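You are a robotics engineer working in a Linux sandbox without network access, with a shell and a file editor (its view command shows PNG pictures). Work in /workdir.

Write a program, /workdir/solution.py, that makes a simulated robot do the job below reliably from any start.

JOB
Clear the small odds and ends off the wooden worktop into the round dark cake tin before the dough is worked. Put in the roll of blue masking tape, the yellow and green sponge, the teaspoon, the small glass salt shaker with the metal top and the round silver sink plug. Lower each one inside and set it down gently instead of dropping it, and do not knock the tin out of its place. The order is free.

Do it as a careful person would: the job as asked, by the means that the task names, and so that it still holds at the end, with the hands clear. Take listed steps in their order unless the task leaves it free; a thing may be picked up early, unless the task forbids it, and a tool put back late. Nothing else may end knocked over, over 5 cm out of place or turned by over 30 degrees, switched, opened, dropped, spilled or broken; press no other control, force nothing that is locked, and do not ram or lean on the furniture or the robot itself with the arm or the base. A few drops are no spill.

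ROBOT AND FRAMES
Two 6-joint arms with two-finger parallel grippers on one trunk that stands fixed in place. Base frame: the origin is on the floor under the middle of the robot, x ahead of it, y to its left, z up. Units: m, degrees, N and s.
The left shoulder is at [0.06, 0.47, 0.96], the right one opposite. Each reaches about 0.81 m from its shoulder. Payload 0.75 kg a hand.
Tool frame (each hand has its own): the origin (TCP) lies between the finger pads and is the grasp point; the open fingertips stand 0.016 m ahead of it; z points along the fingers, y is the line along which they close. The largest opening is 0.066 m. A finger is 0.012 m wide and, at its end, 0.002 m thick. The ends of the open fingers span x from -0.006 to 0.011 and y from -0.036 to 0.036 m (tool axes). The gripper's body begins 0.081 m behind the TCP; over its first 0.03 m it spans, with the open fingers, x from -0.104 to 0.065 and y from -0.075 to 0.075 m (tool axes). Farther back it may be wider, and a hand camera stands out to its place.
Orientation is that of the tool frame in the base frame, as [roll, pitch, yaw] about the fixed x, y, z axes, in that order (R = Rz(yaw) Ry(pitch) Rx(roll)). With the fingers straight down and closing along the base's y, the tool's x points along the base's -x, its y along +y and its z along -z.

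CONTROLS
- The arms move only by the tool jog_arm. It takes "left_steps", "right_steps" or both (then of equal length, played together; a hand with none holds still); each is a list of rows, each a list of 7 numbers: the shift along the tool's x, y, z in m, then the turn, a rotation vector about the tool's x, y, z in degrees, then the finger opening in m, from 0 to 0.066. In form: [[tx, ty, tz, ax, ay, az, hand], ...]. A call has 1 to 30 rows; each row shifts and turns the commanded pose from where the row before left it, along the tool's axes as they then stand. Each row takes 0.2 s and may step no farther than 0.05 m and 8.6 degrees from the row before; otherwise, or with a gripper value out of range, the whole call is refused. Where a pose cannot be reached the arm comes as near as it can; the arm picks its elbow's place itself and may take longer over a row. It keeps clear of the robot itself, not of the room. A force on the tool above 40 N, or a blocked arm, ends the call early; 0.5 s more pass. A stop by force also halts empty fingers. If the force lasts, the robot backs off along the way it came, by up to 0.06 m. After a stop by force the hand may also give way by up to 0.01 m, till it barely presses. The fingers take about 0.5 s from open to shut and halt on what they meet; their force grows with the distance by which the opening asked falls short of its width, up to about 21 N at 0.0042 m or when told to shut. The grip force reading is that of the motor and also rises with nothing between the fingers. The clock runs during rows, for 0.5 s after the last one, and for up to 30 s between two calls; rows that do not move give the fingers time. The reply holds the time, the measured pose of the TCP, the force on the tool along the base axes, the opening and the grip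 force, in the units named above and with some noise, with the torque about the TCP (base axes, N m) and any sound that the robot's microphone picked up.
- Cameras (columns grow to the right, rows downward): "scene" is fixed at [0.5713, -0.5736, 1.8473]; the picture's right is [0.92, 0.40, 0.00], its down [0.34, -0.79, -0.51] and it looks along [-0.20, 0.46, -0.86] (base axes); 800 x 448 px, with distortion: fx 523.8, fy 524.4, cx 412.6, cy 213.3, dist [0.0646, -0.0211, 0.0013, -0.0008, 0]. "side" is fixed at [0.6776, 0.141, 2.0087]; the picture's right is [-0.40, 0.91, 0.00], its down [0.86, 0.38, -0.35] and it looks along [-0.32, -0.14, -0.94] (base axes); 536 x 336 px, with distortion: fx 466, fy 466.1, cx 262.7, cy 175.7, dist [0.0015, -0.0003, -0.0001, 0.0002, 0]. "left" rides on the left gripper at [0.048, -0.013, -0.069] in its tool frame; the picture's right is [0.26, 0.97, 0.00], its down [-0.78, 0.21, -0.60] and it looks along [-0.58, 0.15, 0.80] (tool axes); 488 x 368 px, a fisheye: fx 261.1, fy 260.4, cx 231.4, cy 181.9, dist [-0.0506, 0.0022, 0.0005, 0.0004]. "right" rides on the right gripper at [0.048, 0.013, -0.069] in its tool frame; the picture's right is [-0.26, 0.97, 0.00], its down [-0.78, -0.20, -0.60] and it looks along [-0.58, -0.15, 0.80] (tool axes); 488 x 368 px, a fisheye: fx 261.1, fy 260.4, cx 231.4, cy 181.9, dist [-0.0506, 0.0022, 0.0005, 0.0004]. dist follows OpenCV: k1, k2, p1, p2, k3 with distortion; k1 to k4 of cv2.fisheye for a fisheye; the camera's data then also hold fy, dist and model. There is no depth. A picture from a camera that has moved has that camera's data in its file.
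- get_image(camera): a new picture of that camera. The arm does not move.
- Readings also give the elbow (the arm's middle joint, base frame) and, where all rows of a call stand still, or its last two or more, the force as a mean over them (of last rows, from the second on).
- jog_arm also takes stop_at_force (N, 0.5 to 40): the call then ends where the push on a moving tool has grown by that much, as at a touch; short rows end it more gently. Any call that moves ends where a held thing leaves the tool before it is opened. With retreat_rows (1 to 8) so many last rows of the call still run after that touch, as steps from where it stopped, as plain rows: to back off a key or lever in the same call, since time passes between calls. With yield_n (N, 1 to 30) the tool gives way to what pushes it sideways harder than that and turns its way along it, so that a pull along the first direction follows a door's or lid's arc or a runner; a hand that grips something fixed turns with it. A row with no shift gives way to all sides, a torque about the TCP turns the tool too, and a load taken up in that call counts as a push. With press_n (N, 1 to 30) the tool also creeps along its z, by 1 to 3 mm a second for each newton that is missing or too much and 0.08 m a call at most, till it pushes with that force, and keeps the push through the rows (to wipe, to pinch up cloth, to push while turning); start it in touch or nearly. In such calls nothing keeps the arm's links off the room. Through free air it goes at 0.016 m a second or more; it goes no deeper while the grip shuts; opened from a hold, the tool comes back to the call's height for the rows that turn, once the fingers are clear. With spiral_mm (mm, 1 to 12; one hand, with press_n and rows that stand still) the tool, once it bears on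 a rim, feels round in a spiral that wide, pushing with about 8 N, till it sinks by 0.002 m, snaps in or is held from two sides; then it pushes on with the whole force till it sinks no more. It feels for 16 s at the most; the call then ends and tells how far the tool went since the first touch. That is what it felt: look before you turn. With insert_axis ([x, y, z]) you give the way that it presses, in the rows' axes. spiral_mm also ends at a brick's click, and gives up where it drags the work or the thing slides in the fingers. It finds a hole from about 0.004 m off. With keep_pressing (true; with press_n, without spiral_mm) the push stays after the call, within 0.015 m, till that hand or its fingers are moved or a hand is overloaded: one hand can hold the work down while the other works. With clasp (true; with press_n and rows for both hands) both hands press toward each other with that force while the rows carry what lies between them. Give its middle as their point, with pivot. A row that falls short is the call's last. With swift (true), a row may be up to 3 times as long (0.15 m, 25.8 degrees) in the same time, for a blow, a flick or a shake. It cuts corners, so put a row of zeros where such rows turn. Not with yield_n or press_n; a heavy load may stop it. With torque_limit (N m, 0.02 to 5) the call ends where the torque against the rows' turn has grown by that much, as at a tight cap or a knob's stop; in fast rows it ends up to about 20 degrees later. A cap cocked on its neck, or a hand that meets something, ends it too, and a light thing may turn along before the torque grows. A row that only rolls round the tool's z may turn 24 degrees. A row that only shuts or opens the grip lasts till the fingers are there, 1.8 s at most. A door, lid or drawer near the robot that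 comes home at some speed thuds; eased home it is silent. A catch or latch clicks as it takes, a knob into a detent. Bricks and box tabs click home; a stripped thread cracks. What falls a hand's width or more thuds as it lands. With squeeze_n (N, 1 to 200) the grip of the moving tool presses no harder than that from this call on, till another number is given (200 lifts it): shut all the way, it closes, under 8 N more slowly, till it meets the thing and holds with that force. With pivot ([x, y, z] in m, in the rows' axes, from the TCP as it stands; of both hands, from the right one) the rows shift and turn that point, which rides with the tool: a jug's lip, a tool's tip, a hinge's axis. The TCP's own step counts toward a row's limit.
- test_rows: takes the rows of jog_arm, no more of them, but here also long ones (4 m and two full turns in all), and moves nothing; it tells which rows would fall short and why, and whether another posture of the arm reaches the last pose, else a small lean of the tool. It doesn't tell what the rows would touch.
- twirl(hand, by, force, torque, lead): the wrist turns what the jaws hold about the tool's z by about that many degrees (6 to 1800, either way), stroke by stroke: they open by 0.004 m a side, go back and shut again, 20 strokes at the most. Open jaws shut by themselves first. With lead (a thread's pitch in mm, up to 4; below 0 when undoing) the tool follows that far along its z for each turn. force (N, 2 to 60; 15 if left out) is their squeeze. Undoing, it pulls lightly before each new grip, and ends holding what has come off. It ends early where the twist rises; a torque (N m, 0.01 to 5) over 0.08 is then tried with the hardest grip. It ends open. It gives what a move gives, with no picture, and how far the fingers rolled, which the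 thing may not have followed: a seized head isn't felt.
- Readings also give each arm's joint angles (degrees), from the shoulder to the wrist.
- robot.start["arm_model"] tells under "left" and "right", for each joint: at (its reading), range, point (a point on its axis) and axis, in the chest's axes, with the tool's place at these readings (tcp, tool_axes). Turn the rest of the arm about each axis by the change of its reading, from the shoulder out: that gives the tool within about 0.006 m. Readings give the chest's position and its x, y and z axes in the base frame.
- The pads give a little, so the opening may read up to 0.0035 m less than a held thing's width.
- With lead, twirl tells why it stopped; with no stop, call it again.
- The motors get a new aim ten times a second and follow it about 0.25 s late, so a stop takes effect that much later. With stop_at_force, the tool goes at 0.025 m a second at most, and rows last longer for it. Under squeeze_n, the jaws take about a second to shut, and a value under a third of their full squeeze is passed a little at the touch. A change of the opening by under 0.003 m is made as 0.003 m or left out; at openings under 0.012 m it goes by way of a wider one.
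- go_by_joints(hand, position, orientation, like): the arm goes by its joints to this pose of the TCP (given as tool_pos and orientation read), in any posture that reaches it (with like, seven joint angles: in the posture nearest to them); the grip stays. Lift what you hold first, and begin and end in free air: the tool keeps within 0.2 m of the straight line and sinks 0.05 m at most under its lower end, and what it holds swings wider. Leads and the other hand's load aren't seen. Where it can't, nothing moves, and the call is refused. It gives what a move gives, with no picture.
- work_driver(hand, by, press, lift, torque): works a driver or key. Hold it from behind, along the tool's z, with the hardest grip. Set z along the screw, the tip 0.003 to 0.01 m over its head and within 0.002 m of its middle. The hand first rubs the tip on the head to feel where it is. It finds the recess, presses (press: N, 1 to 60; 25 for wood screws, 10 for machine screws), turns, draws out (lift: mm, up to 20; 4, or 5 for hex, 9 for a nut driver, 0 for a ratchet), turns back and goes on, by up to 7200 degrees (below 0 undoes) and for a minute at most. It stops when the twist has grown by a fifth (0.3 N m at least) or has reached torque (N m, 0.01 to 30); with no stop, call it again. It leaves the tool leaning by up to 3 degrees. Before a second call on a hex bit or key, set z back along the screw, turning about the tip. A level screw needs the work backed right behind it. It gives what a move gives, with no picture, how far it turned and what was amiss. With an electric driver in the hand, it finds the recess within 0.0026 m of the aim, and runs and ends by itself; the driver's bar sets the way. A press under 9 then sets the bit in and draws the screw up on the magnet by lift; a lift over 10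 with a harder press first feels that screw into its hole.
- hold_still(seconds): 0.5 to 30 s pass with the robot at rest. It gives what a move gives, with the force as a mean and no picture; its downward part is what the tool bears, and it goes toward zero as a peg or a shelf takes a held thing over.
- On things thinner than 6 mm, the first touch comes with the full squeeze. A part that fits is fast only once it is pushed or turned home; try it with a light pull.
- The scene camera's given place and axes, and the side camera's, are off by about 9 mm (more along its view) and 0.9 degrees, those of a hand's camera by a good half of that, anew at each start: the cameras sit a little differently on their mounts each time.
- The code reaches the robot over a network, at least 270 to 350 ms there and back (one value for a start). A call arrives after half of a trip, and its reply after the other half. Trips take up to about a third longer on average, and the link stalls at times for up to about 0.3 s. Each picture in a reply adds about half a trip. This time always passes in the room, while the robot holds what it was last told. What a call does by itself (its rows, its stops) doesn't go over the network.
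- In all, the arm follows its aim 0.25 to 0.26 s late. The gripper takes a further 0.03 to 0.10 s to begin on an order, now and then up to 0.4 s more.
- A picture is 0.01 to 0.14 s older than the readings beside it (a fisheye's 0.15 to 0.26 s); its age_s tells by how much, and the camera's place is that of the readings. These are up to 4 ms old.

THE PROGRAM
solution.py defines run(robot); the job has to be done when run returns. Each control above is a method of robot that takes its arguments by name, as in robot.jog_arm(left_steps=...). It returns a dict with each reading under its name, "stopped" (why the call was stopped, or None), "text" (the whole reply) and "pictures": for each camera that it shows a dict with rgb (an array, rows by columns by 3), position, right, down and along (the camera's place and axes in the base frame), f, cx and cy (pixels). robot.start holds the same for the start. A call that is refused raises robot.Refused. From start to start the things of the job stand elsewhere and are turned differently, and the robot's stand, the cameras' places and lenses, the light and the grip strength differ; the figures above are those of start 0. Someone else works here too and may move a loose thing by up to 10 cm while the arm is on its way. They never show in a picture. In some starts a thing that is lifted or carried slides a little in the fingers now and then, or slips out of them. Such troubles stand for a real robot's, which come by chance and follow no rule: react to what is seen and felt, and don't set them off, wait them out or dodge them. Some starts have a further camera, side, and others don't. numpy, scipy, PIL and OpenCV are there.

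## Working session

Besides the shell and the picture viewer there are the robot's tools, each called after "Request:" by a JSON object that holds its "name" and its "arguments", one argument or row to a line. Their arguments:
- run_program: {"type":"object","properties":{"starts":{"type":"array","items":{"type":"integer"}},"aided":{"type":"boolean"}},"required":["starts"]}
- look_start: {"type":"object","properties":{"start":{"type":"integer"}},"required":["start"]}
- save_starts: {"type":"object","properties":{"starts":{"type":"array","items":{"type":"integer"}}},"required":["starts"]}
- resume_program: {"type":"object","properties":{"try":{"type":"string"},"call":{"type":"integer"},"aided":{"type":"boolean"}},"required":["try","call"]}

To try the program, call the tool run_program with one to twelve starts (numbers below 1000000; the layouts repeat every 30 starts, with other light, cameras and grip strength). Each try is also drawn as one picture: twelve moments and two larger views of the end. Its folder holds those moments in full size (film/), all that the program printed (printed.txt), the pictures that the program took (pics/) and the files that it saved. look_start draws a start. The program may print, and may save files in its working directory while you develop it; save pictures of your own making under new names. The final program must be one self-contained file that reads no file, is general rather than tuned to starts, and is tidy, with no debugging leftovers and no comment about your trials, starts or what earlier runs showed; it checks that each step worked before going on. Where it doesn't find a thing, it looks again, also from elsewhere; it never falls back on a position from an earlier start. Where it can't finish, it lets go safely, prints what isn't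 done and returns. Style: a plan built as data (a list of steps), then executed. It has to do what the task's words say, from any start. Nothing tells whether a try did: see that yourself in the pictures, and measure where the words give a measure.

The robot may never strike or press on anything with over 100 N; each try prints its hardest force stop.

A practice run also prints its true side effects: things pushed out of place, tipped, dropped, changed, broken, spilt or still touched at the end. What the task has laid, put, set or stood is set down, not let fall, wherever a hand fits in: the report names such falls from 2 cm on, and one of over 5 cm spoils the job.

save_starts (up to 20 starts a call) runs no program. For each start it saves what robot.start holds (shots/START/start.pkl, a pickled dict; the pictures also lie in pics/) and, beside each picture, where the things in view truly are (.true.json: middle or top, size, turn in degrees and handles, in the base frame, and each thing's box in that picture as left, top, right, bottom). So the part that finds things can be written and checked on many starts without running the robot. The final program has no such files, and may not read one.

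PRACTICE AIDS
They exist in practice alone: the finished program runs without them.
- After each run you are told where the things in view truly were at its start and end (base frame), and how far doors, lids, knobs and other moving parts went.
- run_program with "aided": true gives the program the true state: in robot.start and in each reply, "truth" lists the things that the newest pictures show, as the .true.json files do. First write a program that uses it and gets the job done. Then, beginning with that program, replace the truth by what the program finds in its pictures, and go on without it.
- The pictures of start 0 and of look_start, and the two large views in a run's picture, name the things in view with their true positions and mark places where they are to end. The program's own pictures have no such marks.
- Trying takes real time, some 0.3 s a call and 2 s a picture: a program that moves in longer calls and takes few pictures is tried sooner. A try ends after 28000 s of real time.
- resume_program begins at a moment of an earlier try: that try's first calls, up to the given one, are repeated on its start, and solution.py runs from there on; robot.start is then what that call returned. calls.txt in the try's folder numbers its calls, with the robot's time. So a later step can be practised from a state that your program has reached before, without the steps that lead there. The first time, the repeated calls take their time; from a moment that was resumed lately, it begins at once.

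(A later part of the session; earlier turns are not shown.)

```bash
cd /workdir; ls; ls runs | tail -20; wc -l src/*.py; cat src/build.sh; cat src/a_shapes.py src/b_arm.py
```

```text
dev
pics
runs
shots
solution.py
src
start0
v
012_start15
012_start16
012_start18
012_start19
012_start2
012_start6
012_start7
012_start8
013_start0
013_start10
013_start13
013_start14
013_start2
013_start26
013_start28
013_start3
013_start4
013_start5
013_start7
013_start9
  186 src/a_shapes.py
   72 src/b_arm.py
  209 src/c_vision.py
  157 src/d_hand.py
  189 src/e_plan.py
  302 src/f_job.py
   65 src/x1.py
   68 src/z_debug.py
 1248 total
#!/bin/bash
cd /workdir/src
cat a_shapes.py b_arm.py c_vision.py d_hand.py e_plan.py f_job.py > ../dev/lib.py
if [ "$1" = final ]; then cp ../dev/lib.py ../solution.py; else cat ../dev/lib.py ${1:-z_debug.py} $2 > ../solution.py; fi
python -m py_compile ../solution.py; rm -rf ../__pycache__
"""Clear the tape, sponge, teaspoon, salt shaker and plug off the worktop into the cake tin.

The things are found by fitting their outlines to the pictures. A plan then gives each one its
place in the tin: plug, sponge and shaker on the floor, spoon and tape on the sponge. Each step
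picks one thing up under the eye of the hand camera and lowers it until it touches.

Lengths are in metres and angles in radians. A pose is [x, y, z, yaw] of the middle of a thing's foot.
"""

import copy
from dataclasses import dataclass

import cv2
import numpy as np
from scipy.spatial.transform import Rotation

TABLE = 0.90
TIN_FLOOR = 0.004
TIN_RIM = 0.075
UP = np.array([0.0, 0.0, 1.0])

TIN, MILL = "cake tin", "salt mill"
PLUG, SPONGE, SPOON, TAPE, SHAKER = "plug", "sponge", "teaspoon", "masking tape", "salt shaker"
ORDER = (PLUG, SPONGE, SPOON, TAPE, SHAKER)


class Setback(Exception):
    """A step did not go as planned."""


class Slip(Setback):
    """The carried thing has left the fingers."""


# ---------------------------------------------------------------- geometry

def turn(axis, angle):
    """Rotation matrices about one coordinate axis."""
    angle = np.asarray(angle, float)
    i, j = (axis + 1) % 3, (axis + 2) % 3
    matrix = np.zeros(angle.shape + (3, 3))
    matrix[..., axis, axis] = 1
    matrix[..., i, i] = matrix[..., j, j] = np.cos(angle)
    matrix[..., j, i] = np.sin(angle)
    matrix[..., i, j] = -np.sin(angle)
    return matrix


def spin(vector):
    return Rotation.from_rotvec(vector).as_matrix()


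def placed(points, pose):
    """Points of a thing, moved to one pose or to each of several."""
    return points @ turn(2, -pose[..., 3]) + pose[..., None, :3]


def apart(a, b):
    return float(np.hypot(a[0] - b[0], a[1] - b[1]))


def circle(radius, z, count=48):
    angle = (np.arange(count) + 0.5) * 2 * np.pi / count
    return np.c_[radius * np.cos(angle), radius * np.sin(angle), np.full(count, z)]


def rounded_box(half_x, half_y, radius, z):
    corners = circle(radius, z, 32)
    return corners + np.sign(corners) * [half_x - radius, half_y - radius, 0]


def mirrored(half):
    """A closed loop from one side of it, given in millimetres."""
    half = np.array(half) / 1000
    return np.vstack([half, half[-2:0:-1] * [1, -1, 1]])


def patch(corner, first, second, step=0.011):
    """Points that cover the parallelogram spanned from a corner by its two neighbours."""
    corner = np.array(corner)
    a, b = (np.linspace(0, end - corner, int(np.linalg.norm(end - corner) / step) + 2) for end in (first, second))
    return (corner + a[:, None] + b).reshape(-1, 3)


def clearance(points, solids):
    """Least distance of a cloud from upright rings and cylinders: (x, y, middle radius, half width, top)."""
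    least = np.ones(points.shape[:-2])
    for x, y, middle, half, top in solids:
        beside = np.abs(np.hypot(points[..., 0] - x, points[..., 1] - y) - middle) - half
        above = points[..., 2] - top
        distance = np.hypot(np.maximum(beside, 0), np.maximum(above, 0)) + np.minimum(np.maximum(beside, above), 0)
        least = np.minimum(least, distance.min(-1))
    return least


# ---------------------------------------------------------------- the things

@dataclass(frozen=True)
class Outline:
    """An edge of a colour: one loop, or the hull of several. With sign -1 the colour lies outside.

    The hull of the points in behind may cover a part of it.
    """
    colour: str
    loops: tuple
    sign: int = 1
    behind: np.ndarray = None


@dataclass(frozen=True)
class Shape:
    """How a thing looks and what room it takes. It looks the same after each period of yaw; 0 is round."""
    outlines: tuple
    solids: tuple
    period: float = 0.0
    least_score: float = 0.12
    least_quality: float = 0.45
    least_share: float = 0.6

    @property
    def height(self):
        return max(solid[4] for solid in self.solids)

    @property
    def skin(self):
        return np.vstack([circle(middle + half, z, 6 + int(300 * (middle + half))) + [x, y, 0]
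                          for x, y, middle, half, top in self.solids for z in (0, top)])


@dataclass(frozen=True)
class Grip:
    """Where the pads take a thing (x, y, z, yaw of the hand), how far from the fingertips, and how hard.

    A thing that sags hangs lower by that share of the distance from the pads.
    """
    holds: tuple
    depth: float
    opening: float
    release: float
    widths: tuple
    squeeze: float = 200
    sag: float = 0.0


SPOON_EDGE = mirrored([(58, 0, 8.2), (54, 6.8, 8), (45, 11, 7.4), (33, 14, 6.7), (22, 11.5, 9), (15, 5.3, 10.5),
                       (10, 1.8, 11.2), (0, 1.3, 11.9), (-7, 1.6, 12.3), (-22, 2.3, 11), (-32, 2.7, 5.6),
                       (-52, 3.4, 2.3), (-74, 4.2, 0.8), (-80, 3.4, 0.6), (-82, 0, 0.5)])

SHAPES = {
    TIN: Shape((Outline("dark", (circle(0.099, 0), circle(0.104, TIN_RIM))),), ((0, 0, 0.101, 0.003, TIN_RIM),),
               least_score=0.04, least_quality=0.55, least_share=0.24),
    MILL: Shape((Outline("brown", (circle(0.026, 0.003), circle(0.0225, 0.07), circle(0.0205, 0.137))),
                 Outline("metal", (circle(0.0048, 0.175),))), ((0, 0, 0, 0.028, 0.18),),
                least_score=0.22, least_quality=0.35),
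    TAPE: Shape((Outline("blue", (circle(0.0555, 0), circle(0.0555, 0.025))),
                 Outline("blue", (circle(0.0415, 0.025),), -1)), ((0, 0, 0.047, 0.009, 0.025),)),
    SPONGE: Shape((Outline("green", tuple(rounded_box(0.0466, 0.0317, 0.008, z) for z in (0.024, 0.03))),),
                  (*((x, 0, 0, 0.032, 0.031) for x in (-0.015, 0.015)),
                   *((x, y, 0, 0.009, 0.031) for x in (-0.038, 0.038) for y in (-0.023, 0.023))), np.pi),
    PLUG: Shape((Outline("metal", (circle(0.0332, 0.005),)),), ((0, 0, 0, 0.034, 0.008), (0, 0, 0, 0.009, 0.027))),
    SHAKER: Shape((Outline("metal", (circle(0.0157, 0.076), circle(0.0095, 0.083))),
                   Outline("metal", (circle(0.0156, 0.0485),),
                           behind=np.vstack([circle(0.0175, 0.064), circle(0.0175, 0.076)]))),
                  ((0, 0, 0, 0.021, 0.088),), least_score=0.1, least_quality=0.36),
    SPOON: Shape((Outline("metal", (SPOON_EDGE,)),),
                 ((0.043, 0, 0, 0.015, 0.009), (0.028, 0, 0, 0.015, 0.011), (-0.005, 0, 0, 0.005, 0.014),
                  (-0.03, 0, 0, 0.005, 0.008), (-0.055, 0, 0, 0.005, 0.004), (-0.077, 0, 0, 0.005, 0.003)), 2 * np.pi),
}

GRIPS = {
    PLUG: Grip(((0, 0, 0.021, 0),), 0.006, 0.04, 0.032, (0.008, 0.024)),
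    # The sponge is as wide as the open hand, so it is taken across a corner.
    SPONGE: Grip(tuple((0.033, side * 0.019, 0.02, side * np.pi / 4 + yaw) for side in (-1, 1) for yaw in (0, np.pi)),
                 0.01, 0.066, 0.062, (0.012, 0.052), squeeze=6, sag=0.3),
    SPOON: Grip(((-0.012, 0, 0.0105, 0), (-0.012, 0, 0.0105, np.pi)), 0.007, 0.028, 0.018, (0.0005, 0.01)),
    TAPE: Grip(((0, 0.047, 0.016, 0), (0, -0.047, 0.016, 0)), 0.007, 0.04, 0.03, (0.011, 0.024)),
    SHAKER: Grip(((0, 0, 0.069, 0),), 0.012, 0.056, 0.048, (0.025, 0.044)),
}


def solids_of(poses):
    """The room that things take, from their poses by name."""
    return [(*placed(np.array([[x, y, 0]]), pose)[0, :2], middle, half, pose[2] + top)
            for name, pose in poses.items() for x, y, middle, half, top in SHAPES[name].solids]


# ---------------------------------------------------------------- arm and gripper

SHOULDERS = {"left": np.array([0.06, 0.47, 0.96]), "right": np.array([0.06, -0.47, 0.96])}
UPPER_ARM, FOREARM, WRIST = 0.3059, 0.3, 0.1997
LEAST_BEND, MOST_PITCH = np.radians([26, 122])
WIDE_OPEN = 0.066
FINGERTIP = np.array([0.003, 0, 0.016])

HAND_BODY = np.vstack([
    patch((-0.022, -0.075, -0.078), (0.026, -0.075, -0.078), (-0.022, 0.075, -0.078)),
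    patch((-0.022, -0.075, -0.11), (0.026, -0.075, -0.11), (-0.022, 0.075, -0.11), 0.03),
    patch((-0.04, -0.04, -0.085), (0.04, -0.04, -0.085), (-0.04, 0.04, -0.085), 0.02),
    patch((0.04, -0.028, -0.07), (0.065, -0.028, -0.081), (0.04, 0.028, -0.07)),
    patch((-0.04, -0.025, -0.1), (-0.095, -0.025, -0.092), (-0.04, 0.025, -0.1)),
    patch((-0.105, -0.025, -0.1), (-0.115, -0.025, -0.14), (-0.105, 0.025, -0.1), 0.02),
    *(circle(0.045, z, 10) for z in (-0.12, -0.16, -0.2, -0.24))])


def finger_points(opening):
    return FINGERTIP + np.array([[x * (0.005 + 0.25 * back), side * (opening / 2 + y * (0.002 + 0.33 * back)), -back]
                                 for side in (-1, 1) for back in np.linspace(0, 0.08, 9)
                                 for x, y in ((-1, 0), (1, 0), (-1, 1), (0, 1), (1, 1))])


def hand_points(opening):
    return np.vstack([finger_points(opening), HAND_BODY])


def attitude(yaw, lean):
    """Fingers down, closing along a level line, and tipped about that line toward the yaw."""
    return turn(2, yaw) @ turn(1, np.pi - np.asarray(lean))


def joints_for(side, position, rotation, limited=False):
    """Swing, lift, elbow bend, forearm roll, wrist pitch and wrist roll for a tool pose.

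    If limited, the elbow and the wrist stay off their ends, and the pose is met as nearly as that allows.
    """
    wrist = position - WRIST * rotation[..., 2] - SHOULDERS[side]
    distance = np.linalg.norm(wrist, axis=-1)
    swing = np.arctan2(wrist[..., 1], wrist[..., 0])
    cosine = (distance ** 2 - UPPER_ARM ** 2 - FOREARM ** 2) / (2 * UPPER_ARM * FOREARM)
    bend = np.maximum(np.arccos(np.clip(cosine, -1, 1)), LEAST_BEND if limited else 0)
    lift = np.arcsin(wrist[..., 2] / distance) + np.arctan2(FOREARM * np.sin(bend), UPPER_ARM + FOREARM * np.cos(bend))
    rest = turn(1, lift - bend) @ turn(2, -swing) @ rotation @ turn(1, -np.pi / 2)
    pitch = np.minimum(np.arccos(np.clip(rest[..., 0, 0], -1, 1)), MOST_PITCH if limited else np.pi)
    return np.stack([swing, lift, bend, np.arctan2(rest[..., 1, 0], -rest[..., 2, 0]),
                     pitch, np.arctan2(rest[..., 0, 1], rest[..., 0, 2])], -1)


def tool_at(side, joints):
    swing, lift, bend, roll, pitch, twist = np.moveaxis(joints, -1, 0)
    upper = turn(2, swing) @ turn(1, -lift)
    fore = upper @ turn(1, bend)
    tool = fore @ turn(0, roll) @ turn(1, pitch) @ turn(0, twist) @ turn(1, np.pi / 2)
    return SHOULDERS[side] + UPPER_ARM * upper[..., 0] + FOREARM * fore[..., 0] + WRIST * tool[..., 2], tool


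def joint_room(joints):
    """How far a posture stays inside the range in which the arm moves freely, counted like a clearance."""
    _, _, bend, roll, pitch, twist = np.moveaxis(np.degrees(joints), -1, 0)
    wrist = np.min([125 - np.abs(roll), pitch - 10, 123 - pitch, 172 - np.abs(twist)], axis=0)
    return np.minimum(0.0012 * (bend - 24), 0.0025 * wrist)


def joint_play(joints):
    """How far each joint sags from its command, and how far friction lets it trail."""
    level = np.cos(joints[1] - joints[2])
    load = 0.55 * np.cos(joints[1]) + 0.45 * level
    return np.radians([0, 1.8 * load, -0.45 * level, 0, 0, 0]), np.radians([0.17, 0.3 + 1.15 * load, 0.42, 0.15, 0.22, 0.18])
```

```bash
cd /workdir; cat src/c_vision.py
```

```text
# ---------------------------------------------------------------- vision

WORKSPACE = ((0.12, 0.72), (-0.72, 0.72))
MAP_STEP = 0.002
WIDE_REACHES = (24, 16, 12, 8, 5, 3, 3)
FINGERS = Shape(tuple(
    Outline("finger", tuple(np.array([[x, side * (WIDE_OPEN / 2 + y), z] for x in span for y in (0, thickness)])
                            for span, thickness, z in (((-0.002, 0.0078), 0.0012, 0.0165),
                                                       ((-0.008, 0.0159), 0.0102, -0.0155))))
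    for side in (-1, 1)), ())


class View:
    """A picture with its camera. The camera may truly be tilted a little about the pivot."""

    def __init__(self, picture, origin=None, axes=None, pivot=None, side=None):
        self.picture, self.side = picture, side
        self.origin = np.array(picture["position"]) if origin is None else origin
        self.axes = np.array([picture[key] for key in ("right", "down", "along")]) if axes is None else axes
        self.pivot = self.origin if pivot is None else pivot
        rows, columns = np.indices(picture["rgb"].shape[:2])
        lens = 1.03 * picture["f"] if picture["model"] == "fisheye" else np.inf
        self.hidden = (np.hypot(columns - picture["cx"], rows - picture["cy"]) > lens).astype(np.uint8)
        self.maps = {}

    def project(self, points, tilt=(0, 0, 0)):
        picture, k = self.picture, self.picture["dist"]
        x, y, z = np.moveaxis(((points - self.pivot) @ spin(tilt) + self.pivot - self.origin) @ self.axes.T, -1, 0)
        if picture["model"] == "fisheye":
            radius = np.hypot(x, y) + 1e-9
            angle = np.arctan2(radius, z)
            scale = angle * np.polyval([*k[::-1], 1], angle ** 2) / radius
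            x, y = x * scale, y * scale
        else:
            x, y = x / z, y / z
            square = x * x + y * y
            scale = np.polyval([k[4], k[1], k[0], 1], square) + 2 * (k[2] * y + k[3] * x)
            x, y = x * scale + k[3] * square, y * scale + k[2] * square
        return np.stack([x * picture["f"] + picture["cx"], y * picture["fy"] + picture["cy"]], -1)

    def without(self, points, tilt=(0, 0, 0)):
        """The same view, less what a convex body covers."""
        view = copy.copy(self)
        hull = cv2.convexHull(np.round(self.project(points, tilt)).astype(np.int32))
        view.hidden = cv2.polylines(cv2.fillConvexPoly(self.hidden.copy(), hull, 1), [hull], True, 1, 4)
        view.maps = {}
        return view

    def evidence(self, colour):
        """How much each pixel has a colour, from 0 to 1, judged against the wood; NaN where hidden."""
        if colour not in self.maps:
            red, green, blue = cv2.split(cv2.GaussianBlur(self.picture["rgb"].astype(np.float32), (0, 0), 0.7))
            warmth = (red - blue) / (red + blue + 20)
            wood = (warmth > 0.15) & (red > 80)
            wood_warmth, wood_red = (np.median(warmth[wood]), np.median(red[wood])) if wood.any() else (0.3, 170)
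            other = np.maximum(red, blue)
            value = {
                "blue": lambda: (-warmth - 0.05) / 0.2,
                "green": lambda: (green - other) / (green + other + 20) / 0.12,
                "metal": lambda: (wood_warmth - warmth - 0.05) / 0.2,
                "dark": lambda: np.log(0.8 * wood_red / (red + 5)) / 0.8,
                "brown": lambda: np.minimum((warmth - wood_warmth + 0.35 * np.log(wood_red / (red + 5))) / 0.2,
                                            (warmth - wood_warmth + 0.1) / 0.1),
                "finger": lambda: 1.2 - red / 150,
            }[colour]()
            self.maps[colour] = np.where(self.hidden, np.nan, np.clip(value, 0, 1)).astype(np.float32)
        return self.maps[colour]

    def sample(self, colour, pixels):
        return cv2.remap(self.evidence(colour), pixels.astype(np.float32), None, cv2.INTER_LINEAR, borderValue=np.nan)


@dataclass
class Sighting:
    """A fitted pose with the camera's tilt, and the shares met of the outline in sight and of the whole outline."""
    pose: np.ndarray
    tilt: np.ndarray
    quality: float
    share: float


def pixels_of(view, points, state):
    return view.project(placed(points, state), state[4:])


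def trace(view, outline, state, count=64):
    """Evenly spread points of an outline as the camera sees it, with outward normals in the picture."""
    points = np.vstack(outline.loops)
    pixels = pixels_of(view, points, state)
    if len(outline.loops) == 1:
        order = np.arange(len(points))[::-1]
    else:
        order = cv2.convexHull(pixels.astype(np.float32), returnPoints=False)[:, 0]
    order = np.r_[order, order[0]]
    run = np.r_[0, np.cumsum(np.linalg.norm(np.diff(pixels[order], axis=0), axis=1))]
    along = (np.arange(count) + 0.5) / count * run[-1] + np.array([[-1], [0], [1]])
    before, middle, after = np.stack([np.interp(along % run[-1], run, axis) for axis in points[order].T], -1)
    tangent = pixels_of(view, after, state) - pixels_of(view, before, state)
    return middle, tangent[:, ::-1] * [1, -1] / (np.linalg.norm(tangent, axis=1, keepdims=True) + 1e-9)


def match_edges(view, outline, state, reach):
    """Look for the colour's edge across the outline, up to so many pixels to either side."""
    points, normals = trace(view, outline, state)
    pixels = pixels_of(view, points, state)
    offsets = np.arange(-reach - 2, reach + 2.1, 0.5)
    profile = outline.sign * view.sample(outline.colour, pixels[:, None] + offsets[:, None] * normals[:, None])
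    drop = np.lib.stride_tricks.sliding_window_view(profile, 9, axis=1) @ np.array([1, 1, 1, 1, 0, -1, -1, -1, -1]) / 4
    offsets = offsets[4:-4]
    seen = np.isfinite(drop[:, len(offsets) // 2])
    drop = np.nan_to_num(drop)
    best = np.argmax(drop * (1 - 0.3 * (offsets / reach) ** 2), axis=1)[:, None]
    peak = np.take_along_axis(drop, best, 1)
    weight = np.maximum(drop - 0.6 * peak, 0) * (np.abs(offsets - offsets[best]) <= 2) + 1e-9 * (offsets == 0)
    edge = (pixels * normals).sum(1) + weight @ offsets / weight.sum(1)
    shown = np.ones(len(points), bool)
    if outline.behind is not None:
        cover = cv2.convexHull(pixels_of(view, outline.behind, state).astype(np.float32))
        shown &= [cv2.pointPolygonTest(cover, pixel, False) < 0 for pixel in pixels.tolist()]
    return view, points, normals, edge, np.clip((peak[:, 0] - 0.15) / 0.3, 0, 1) * shown, seen & shown, shown


def fit(views, shape, prior, spread, reaches, start=None):
    """Fit a pose and the camera's tilt (seven numbers) to the edges in the views."""
    state = np.array(prior if start is None else start, float)
    stiffness = np.maximum(spread, 1e-6) ** -2.0
    for reach in reaches:
        matches = [match_edges(view, outline, state, reach) for view in views for outline in shape.outlines]
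        misses = [np.concatenate([(pixels_of(view, points, state + nudge) * normals).sum(1) - edge
                                  for view, points, normals, edge, *_ in matches])
                  for nudge in 1e-4 * np.eye(8, 7, -1)]
        miss, slope = misses[0], (np.array(misses[1:]) - misses[0]).T / 1e-4
        strength, seen, shown = (np.concatenate([match[i] for match in matches]) for i in (4, 5, 6))
        step = np.zeros(7)
        for scale in (reach, reach / 2, reach / 3, reach / 3):
            weight = 2 * strength / reach ** 2 / (1 + ((miss + slope @ step) / scale) ** 2) ** 2
            step = np.linalg.solve(slope.T * weight @ slope + np.diag(stiffness),
                                   stiffness * (prior - state) - slope.T @ (weight * miss))
        state += step
    met, seen, shown = (counts.reshape(len(views), -1).sum(1)
                        for counts in (strength * (np.abs(miss + slope @ step) < 1.5), seen, shown))
    quality = (met / np.maximum(seen, shape.least_share * shown)).min()
    return Sighting(state[:4], state[4:], float(quality), float(met.sum() / shown.sum()))


def contrast_map(view, outline, points, tilt):
    """How a colour stands out from its surroundings on a plane. Broad patches of it are background."""
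    pixels = view.project(points, tilt)
    value = view.sample(outline.colour, pixels)
    seen, value = np.isfinite(value), np.nan_to_num(value)
    if outline.colour == "metal":
        width = int((np.ptp(outline.loops[0][:, 1]) + 0.02) / MAP_STEP) | 1
        broad = cv2.morphologyEx(((value > 0.25) | ~seen).astype(np.uint8), cv2.MORPH_OPEN,
                                 cv2.getStructuringElement(cv2.MORPH_ELLIPSE, (width, width)))
        coloured = (view.sample("blue", pixels) > 0.6) | (view.sample("green", pixels) > 0.6)
        seen &= cv2.dilate(broad | cv2.medianBlur(coloured.astype(np.uint8), 3), np.ones((5, 5))) == 0
    seen = seen.astype(np.float32)
    surround = cv2.GaussianBlur(value * seen, (0, 0), 5) / (cv2.GaussianBlur(seen, (0, 0), 5) + 1e-6)
    return outline.sign * (value - surround) * seen


def search(view, shape, region, level, tilt, count=3):
    """The best places for a shape that stands at a level, by correlation on maps of its loops' planes."""
    xs, ys = (np.arange(low - 0.1, high + 0.1, MAP_STEP) for low, high in region)
    grid = np.stack([*np.meshgrid(xs, ys, indexing="ij"), np.zeros((len(xs), len(ys)))], -1)
    layers = [(loop, contrast_map(view, outline, grid + (level + loop[:, 2].mean()) * UP, tilt))
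              for outline in shape.outlines for loop in outline.loops]
    yaws = np.arange(0, shape.period or 0.1, np.radians(7.5))
    scores = np.zeros((len(yaws), len(xs), len(ys)), np.float32)
    for score, yaw in zip(scores, yaws):
        for loop, contrast in layers:
            corners = (loop @ turn(2, -yaw))[:, 1::-1] / MAP_STEP
            half = int(np.abs(corners).max()) + 12
            fine = cv2.fillPoly(np.zeros((8 * half + 4,) * 2, np.float32), [np.round(4 * (corners + half) + 1.5).astype(np.int32)], 1)
            mask = cv2.resize(fine, None, fx=0.25, fy=0.25, interpolation=cv2.INTER_AREA)
            ideal = (mask * (mask - cv2.GaussianBlur(mask, (0, 0), 5))).sum()
            score += cv2.filter2D(contrast, -1, mask / ideal / len(layers), borderType=cv2.BORDER_CONSTANT)
    best, turned = scores.max(0), scores.argmax(0)
    margin = round(0.1 / MAP_STEP)
    peaks = (best == cv2.dilate(best, np.ones((15, 15)))) & np.pad(np.ones(np.subtract(best.shape, 2 * margin), bool), margin)
    ranked = sorted(zip(*np.nonzero(peaks)), key=lambda cell: -best[cell])[:count]
    return [(float(best[i, j]), np.array([xs[i], ys[j], level, yaws[turned[i, j]]])) for i, j in ranked]


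def find(view, name, region, tilt, doubt, level=TABLE, guess=None):
    """The best sighting of a thing within a region, or None. Doubt is how unsure the camera's tilt is."""
    shape = SHAPES[name]
    spread = np.array([0.01, 0.01, 0.004, 0.15 * bool(shape.period), doubt, doubt, doubt / 2])
    sightings = [fit([view], shape, np.r_[pose, tilt], spread, (9, 6, 4, 3, 3))
                 for score, pose in search(view, shape, region, level, tilt) if score > shape.least_score]
    if guess is not None:
        sightings.append(fit([view], shape, np.r_[guess, tilt], spread, WIDE_REACHES))
    return max((s for s in sightings if s.quality > shape.least_quality), key=lambda s: s.share, default=None)


def around(pose, distance):
    return [(middle - distance, middle + distance) for middle in pose[:2]]


def calibrate(picture, origin, axes):
    """The hand camera's true place and axes in the tool frame, from the outline of the open fingers."""
    view = View(picture, origin, axes)
    spread = np.array([0.005, 0.005, 0.006, 0, 0.01, 0.01, 0.01])
    found = max((fit([view], FINGERS, np.zeros(7), spread, (16, 12, 8, 5, 3, 3, 3), [x, y, z, 0, 0, 0, 0])
                 for x in (-0.005, 0.005) for y in (-0.004, 0.004) for z in (-0.006, 0.006)),
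                key=lambda sighting: sighting.quality)
    return origin - found.pose[:3], axes @ spin(found.tilt).T, found.quality
```

```bash
cd /workdir; cat src/d_hand.py src/e_plan.py
```

```text
# ---------------------------------------------------------------- moving a hand

def paced(side, path, speed):
    """Resample a joint path into rows that start and end softly; speed is in metres a row."""
    positions, _ = tool_at(side, path)
    cost = np.maximum(np.linalg.norm(np.diff(positions, axis=0), axis=1) / speed,
                      np.abs(np.diff(path, axis=0)).max(1) / 0.13)
    run = np.r_[0, np.cumsum(cost + 1e-9)]
    count = int(1.3 * run[-1]) + 1
    share = np.arange(1, count + 1) / count
    share -= 0.6 * np.sin(2 * np.pi * share) / (2 * np.pi)
    return np.stack([np.interp(share * run[-1], run, joint) for joint in path.T], -1)


def straight(side, start, end):
    """The joint path of a straight line between two tool poses."""
    share = np.linspace(0, 1, 16)[:, None]
    swing = Rotation.from_matrix(start[1].T @ end[1]).as_rotvec()
    return joints_for(side, start[0] + share * (end[0] - start[0]), start[1] @ spin(share * swing), limited=True)


class Hand:
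    """One arm with its gripper and camera. Poses asked of it are true ones: its known tilt is taken out."""

    def __init__(self, robot, side):
        self.robot, self.side = robot, side
        self.read(robot.start)
        self.aim = self.joints + joint_play(self.joints)[0]
        self.opening = WIDE_OPEN
        self.tilt = np.zeros(3)
        self.aligned = False
        self.load = None
        self.least_width = 0.0
        self.brightest = None
        self.mount = None
        self.calibrations = 0

    def read(self, reply):
        self.position = np.array(reply[f"{self.side}_tool_pos"])
        self.rotation = Rotation.from_euler("xyz", reply[f"{self.side}_orientation"], degrees=True).as_matrix()
        self.joints = joints_for(self.side, self.position, self.rotation)
        self.width = reply[f"{self.side}_gripper_width"]
        self.stopped = reply["stopped"]

    @property
    def pose(self):
        return self.position, spin(self.tilt) @ self.rotation

    def send(self, rows, **options):
        for first in range(0, len(rows), 30):
            steps = np.array(rows[first:first + 30], float).tolist()
            self.read(self.robot.jog_arm(**{f"{self.side}_steps": steps}, **options))
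            if self.stopped:
                break

    def follow(self, path, **options):
        """Lead the joints through a path, commanding ahead by their sag and friction."""
        rows, joints, aim = [], self.joints, self.aim
        position, rotation = tool_at(self.side, aim)
        for goal in path:
            sag, friction = joint_play(goal)
            lead = np.clip(aim - joints - sag + friction * (goal - joints) / np.radians(0.03), -friction, friction)
            joints, aim = goal, goal + sag + lead
            next_position, next_rotation = tool_at(self.side, aim)
            shift = rotation.T @ (next_position - position)
            swing = Rotation.from_matrix(rotation.T @ next_rotation).as_rotvec()
            count = int(max(np.linalg.norm(shift) / 0.049, np.linalg.norm(swing) / 0.148)) + 1
            rows += [[*spin(-swing * i / count) @ shift / count, *np.degrees(swing / count), self.opening]
                     for i in range(count)]
            position, rotation = next_position, next_rotation
        self.send(rows + [[0] * 6 + [self.opening]], **options)
        self.aim = self.joints if self.stopped else aim + self.joints - joints

    def go(self, route, tolerance):
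        """Follow the joint path that route() gives from where the hand stands. A load that only slid is carried on."""
        for _ in range(3):
            path = route()
            self.follow(path)
            if "left the tool" not in (self.stopped or ""):
                break
            self.set_opening(self.opening)
            self.check_load()
        self.check_load()
        short = np.linalg.norm(tool_at(self.side, path[-1])[0] - self.position)
        if self.stopped or short > tolerance:
            raise Setback(f"the {self.side} hand ended {short * 1000:.0f} mm short ({self.stopped or 'held up'})")

    def check_load(self):
        if self.load is not None and self.width < self.least_width:
            self.load = None
            raise Slip("it has left the fingers")

    def move(self, position, rotation=None, speed=0.015, tolerance=0.02):
        """Go in a straight line."""
        end = position, self.rotation if rotation is None else spin(-self.tilt) @ rotation
        self.go(lambda: paced(self.side, straight(self.side, (self.position, self.rotation), end), speed), tolerance)

    def room(self, positions, rotations, solids):
        """Clearance of the hand and its load from the things and the worktop at true poses."""
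        cloud = hand_points(max(self.opening, self.width))
        if self.load is not None:
            cloud = np.vstack([cloud, self.load])
        points = positions[..., None, :] + cloud @ np.swapaxes(rotations, -1, -2)
        return np.minimum(clearance(points, solids), points[..., 2].min(-1) - TABLE)

    def route(self, position, rotation, solids, margin):
        """The lowest way to a pose that keeps a margin: straight up, across by the joints, straight down."""
        start, end = (self.position, self.rotation), (position, spin(-self.tilt) @ rotation)
        for height in np.arange(min(start[0][2], position[2]), 1.25, 0.01):
            tops = [(np.r_[at[:2], max(at[2], height)], turned) for at, turned in (start, end)]
            across = np.linspace(*(joints_for(self.side, *top, limited=True) for top in tops), 40)
            positions, rotations = tool_at(self.side, across)
            if self.room(positions, spin(self.tilt) @ rotations, solids).min() >= margin:
                legs = (straight(self.side, start, tops[0]), across, straight(self.side, tops[1], end))
                return np.vstack([paced(self.side, leg, 0.035 if self.load is None else 0.025) for leg in legs])
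        raise Setback(f"no clear way for the {self.side} hand")

    def travel(self, position, rotation, solids, margin):
        self.go(lambda: self.route(position, rotation, solids, margin), 0.03)

    def lower(self, position, rotation, deepest):
        """Sink to a pose, and on by up to deepest, until the hand stays behind its command. True if it did.

        The joints' friction swamps the force reading, so a touch is told by the height alone.
        """
        stalls = 0
        while (above := self.position[2] - position[2]) > 0.0015 - deepest:
            drop = np.clip(above - 0.008, 0.004, 0.03)
            self.move(position + (above - drop) * UP, rotation, speed=0.006, tolerance=0.04)
            behind = self.position[2] - position[2] - above + drop
            stalls = stalls + 1 if behind > min(0.6 * drop, 0.008) else 0
            if stalls >= (1 if above < 0.004 else 2):
                return True
        return False

    def set_opening(self, opening, step=WIDE_OPEN, **options):
        """Move the fingers, gently if the step is small."""
        widths = np.linspace(self.width, opening, int(abs(opening - self.width) / step) + 2)[1:]
        self.opening = opening
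        self.send([[0] * 6 + [width] for width in np.clip([*widths, opening], 0, WIDE_OPEN)], **options)

    def look(self):
        """A view from the hand's camera, with the fingers and the load left out."""
        picture = self.robot.get_image(camera=self.side)["pictures"][self.side]
        if self.mount is None or (self.width > WIDE_OPEN - 0.001 and self.calibrations < 4):
            self.brightest = picture["rgb"] if self.brightest is None else np.maximum(self.brightest, picture["rgb"])
            nominal = View(picture)
            *self.mount, quality = calibrate({**picture, "rgb": self.brightest},
                                             self.rotation.T @ (nominal.origin - self.position), nominal.axes @ self.rotation)
            self.calibrations += quality > 0.5
        origin, axes = self.position + self.rotation @ self.mount[0], self.mount[1] @ self.rotation.T
        view = View(picture, origin, axes, self.position, self.side)
        for body in [*np.split(finger_points(self.width), 2), *([] if self.load is None else [self.load])]:
            view = view.without(self.position + body @ self.rotation.T)
        return view


# ---------------------------------------------------------------- planning

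LEANS = np.radians(np.arange(-50, 51, 5))
ALL_YAWS = np.radians(np.arange(0, 360, 15))
REGRASP_COST = 0.15
HOPELESS = 2.0
TIN_INSIDE = 0.098
TIN_SPOTS = np.mgrid[-7:8, -7:8].reshape(2, -1).T / 100
SUPPORTS = {PLUG: TIN, SPONGE: TIN, SPOON: SPONGE, TAPE: SPONGE, SHAKER: TIN}
LEVELS = {PLUG: TIN_FLOOR, SPONGE: TIN_FLOOR, SPOON: TIN_FLOOR + 0.031, TAPE: TIN_FLOOR + 0.037, SHAKER: TIN_FLOOR}


@dataclass(frozen=True)
class Step:
    """Take a thing from one pose to another with one grip. The goal lies in the tin if the tin's pose is given."""
    name: str
    side: str
    hold: tuple
    lean: float
    source: np.ndarray
    goal: np.ndarray
    tin: np.ndarray = None


def risk(margin):
    """The cost of a clearance: 1 at a touch, and next to nothing from two centimetres on."""
    return np.exp(-np.maximum(margin, -0.04) / 0.004)


def tall(solids):
    return [solid for solid in solids if solid[4] > TABLE + 0.05]


def grasp_pose(name, pose, hold, lean):
    rotation = attitude(pose[..., 3] + hold[3], lean)
    pads = placed(np.array([hold[:3]]), pose)[..., 0, :]
    return pads - rotation @ (FINGERTIP - GRIPS[name].depth * UP), rotation


def way_in(rotation):
    """The line, one metre high, by which a grasp is neared: upright, or along the fingers to keep the thing in view."""
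    along = rotation[..., 2] / rotation[..., 2:, 2]
    return np.where(rotation[..., 2:, 0] < 0, along, UP)


def turned(poses, yaws):
    """Each pose with each of some yaws added."""
    return (np.reshape(poses, (-1, 1, 4)) + np.outer(yaws, [0, 0, 0, 1])).reshape(-1, 4)


def look_alikes(name, poses):
    """The poses at which a thing lies just as it does at the given ones."""
    period = SHAPES[name].period
    return turned(poses, np.arange(0, 6, period) if period else ALL_YAWS)


def grasp_room(side, name, poses, hold, lean, solids, picking):
    """Clearance of the hand (-1 out of reach) and its wrist roll, for each pose of a thing."""
    position, rotation = grasp_pose(name, poses, hold, lean)
    rise = 0.04 * way_in(rotation) if picking else (TABLE + TIN_RIM + 0.012 - poses[:, 2:3]) * UP
    joints = joints_for(side, position, rotation)
    room = np.minimum(joint_room(joints), joint_room(joints_for(side, position + rise, rotation)))
    free = room > 0
    cloud = hand_points(GRIPS[name].opening if picking else GRIPS[name].release)
    points = position[free, None] + cloud @ np.swapaxes(rotation[free], 1, 2)
    rooms = [room[free], clearance(points, solids), points[:, -len(HAND_BODY):, 2].min(1) - TABLE - 0.005]
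    if picking:
        rooms.append(clearance(points + rise[free, None], tall(solids)))
    room[free], room[~free] = np.min(rooms, axis=0), -1
    return room, joints[:, 5]


def grasps_of(name):
    """The hands, holds and leans for a thing. One that sags does so least with the fingers pointing toward it."""
    grip = GRIPS[name]
    return [(side, hold, lean) for side in SHOULDERS for hold in grip.holds for lean in LEANS
            if not grip.sag or lean * np.sign(hold[0] * np.cos(hold[3]) + hold[1] * np.sin(hold[3])) < 0.1]


def grasp_costs(name, poses, solids, picking):
    """Cost and wrist roll of each way to grasp a thing (rows) at each of some poses (columns)."""
    rooms, twists = zip(*(grasp_room(side, name, poses, hold, lean, solids, picking) for side, hold, lean in grasps_of(name)))
    return risk(np.array(rooms)) + [[0.02 * (lean + 0.15) ** 2] for _, _, lean in grasps_of(name)], np.array(twists)


def best_step(name, source, goal, solids, tin=None):
    """The step with most room at both ends, little lean and little turning of the wrist."""
    sources, goals = look_alikes(name, source), look_alikes(name, goal)
    pick, pick_twist = grasp_costs(name, sources, solids, True)
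    put, put_twist = grasp_costs(name, goals, solids, True) if tin is None else grasp_costs(name, goals, tall(solids), False)
    cost = pick[:, :, None] + put[:, None] + 0.003 * np.abs(pick_twist[:, :, None] - put_twist[:, None])
    grasp, start, end = np.unravel_index(np.argmin(cost), cost.shape)
    return Step(name, *grasps_of(name)[grasp], sources[start], goals[end], tin)


def footprint(name, poses):
    """The middles and radii of the discs that a thing covers at each of some poses."""
    solids = np.array(SHAPES[name].solids, float)
    return placed(solids[:, :3] * [1, 1, 0], poses)[..., :2], solids[:, 2] + solids[:, 3]


def pair_costs(name, poses, other, other_poses):
    """The cost of each pair of poses of two things in the tin: one rests on the other, or keeps away from it."""
    if SUPPORTS[other] == name:
        return risk(0.026 - np.linalg.norm(poses[:, None, :2] - other_poses[:, :2], axis=-1))
    (middles, radii), (other_middles, other_radii) = footprint(name, poses), footprint(other, other_poses)
    distances = np.linalg.norm(middles[:, None, :, None] - other_middles[:, None], axis=-1)
    return risk((distances - radii[:, None] - other_radii).min((2, 3)))


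def stopovers(name, solids, tin, worktop):
    """Poses on the worktop near the tin at which a thing can be put down for another grip, and their costs."""
    (low_x, low_y), (high_x, high_y) = worktop
    places = np.mgrid[low_x + 0.035:high_x:0.035, low_y:high_y:0.04, TABLE:TABLE + 1, 0:1].reshape(4, -1).T
    places = places[np.abs(np.linalg.norm(places[:, :2] - tin[:2], axis=1) - 0.21) < 0.07]
    stops = turned(places, ALL_YAWS[::2])
    skins = placed(SHAPES[name].skin, stops)
    on_worktop = ((skins[..., :2] > worktop[0]) & (skins[..., :2] < worktop[1])).all((1, 2))
    gaps = clearance(skins, solids)
    return stops[on_worktop & (gaps > 0.015)], risk(gaps[on_worktop & (gaps > 0.015)] - 0.008)


class Options:
    """The poses in the tin that a thing can be given, what each costs, and the steps that take it there."""

    def __init__(self, name, poses, packed, worktop):
        self.name, self.tin = name, poses[TIN]
        self.source = None if name in packed else poses.get(name)
        if name in packed:
            self.spots, self.costs = poses[name][None], np.zeros(1)
            return
        gone = set(ORDER[:ORDER.index(name) + 1]) - packed
        self.solids = solids_of({other: pose for other, pose in poses.items() if other not in gone})
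        self.spots, self.costs = self.spots_in_tin()
        put = grasp_costs(name, look_alikes(name, self.spots), tall(self.solids), False)[0]
        put = put.reshape(len(put), len(self.spots), -1).min(2)
        self.stops, fetch = ([None], np.zeros((len(put), 1))) if self.source is None else self.ways_to_fetch(worktop)
        total = fetch.min(1, keepdims=True) + put
        self.costs += total.min(0)
        self.ways = fetch.argmin(1)[total.argmin(0)]

    def spots_in_tin(self):
        period = SHAPES[self.name].period
        spots = np.c_[TIN_SPOTS + self.tin[:2], np.tile([self.tin[2] + LEVELS[self.name], 0], (len(TIN_SPOTS), 1))]
        spots = turned(spots, ALL_YAWS[ALL_YAWS < period - 0.01] if period else [0])
        middles, radii = footprint(self.name, spots)
        wall = TIN_INSIDE - (np.linalg.norm(middles - self.tin[:2], axis=-1) + radii).max(1)
        return spots[wall > 0.006], risk(wall[wall > 0.006])

    def ways_to_fetch(self, worktop):
        """The cost of getting the thing into each grasp (rows), directly or by way of each stopover (columns)."""
        direct = grasp_costs(self.name, look_alikes(self.name, self.source), self.solids, True)[0].min(1, keepdims=True)
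        stops, stop_costs = stopovers(self.name, self.solids, self.tin, worktop)
        at_stop = grasp_costs(self.name, stops, self.solids, True)[0]
        there = (direct + at_stop).min(0)
        if not SHAPES[self.name].period:
            there = np.where((stops[:, None, :2] == stops[:, :2]).all(2), there, np.inf).min(1, initial=np.inf)
        return [None, *stops], np.c_[direct, REGRASP_COST + stop_costs + there + at_stop]

    def steps(self, index):
        if self.source is None or self.costs[index] > HOPELESS:
            return []
        stop = self.stops[self.ways[index]]
        if stop is None:
            return [best_step(self.name, self.source, self.spots[index], self.solids, self.tin)]
        return [best_step(self.name, self.source, stop, self.solids),
                best_step(self.name, stop, self.spots[index], self.solids, self.tin)]


def make_plan(poses, packed, worktop):
    """The steps that are left, for the arrangement in the tin that leaves most room for things and hands.

    Once the sponge and the shaker have their places, those of the other three do not depend on each other.
    """
    options = {name: Options(name, poses, packed, worktop) for name in ORDER}
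    pairs = {(name, other): pair_costs(name, options[name].spots, other, options[other].spots)
             for name in (SPONGE, SHAKER) for other in ORDER if other not in (name, SPONGE)}
    others = (PLUG, SPOON, TAPE)

    def costs_of(name, sponge):
        return options[name].costs + pairs[SPONGE, name][sponge] + pairs[SHAKER, name]

    total = options[SPONGE].costs[:, None] + options[SHAKER].costs + pairs[SPONGE, SHAKER]
    total += [sum(costs_of(name, sponge).min(1) for name in others) for sponge in range(len(total))]
    chosen = dict(zip((SPONGE, SHAKER), np.unravel_index(np.argmin(total), total.shape)))
    chosen.update({name: np.argmin(costs_of(name, chosen[SPONGE])[chosen[SHAKER]]) for name in others})
    return [step for name in ORDER for step in options[name].steps(chosen[name])]
```

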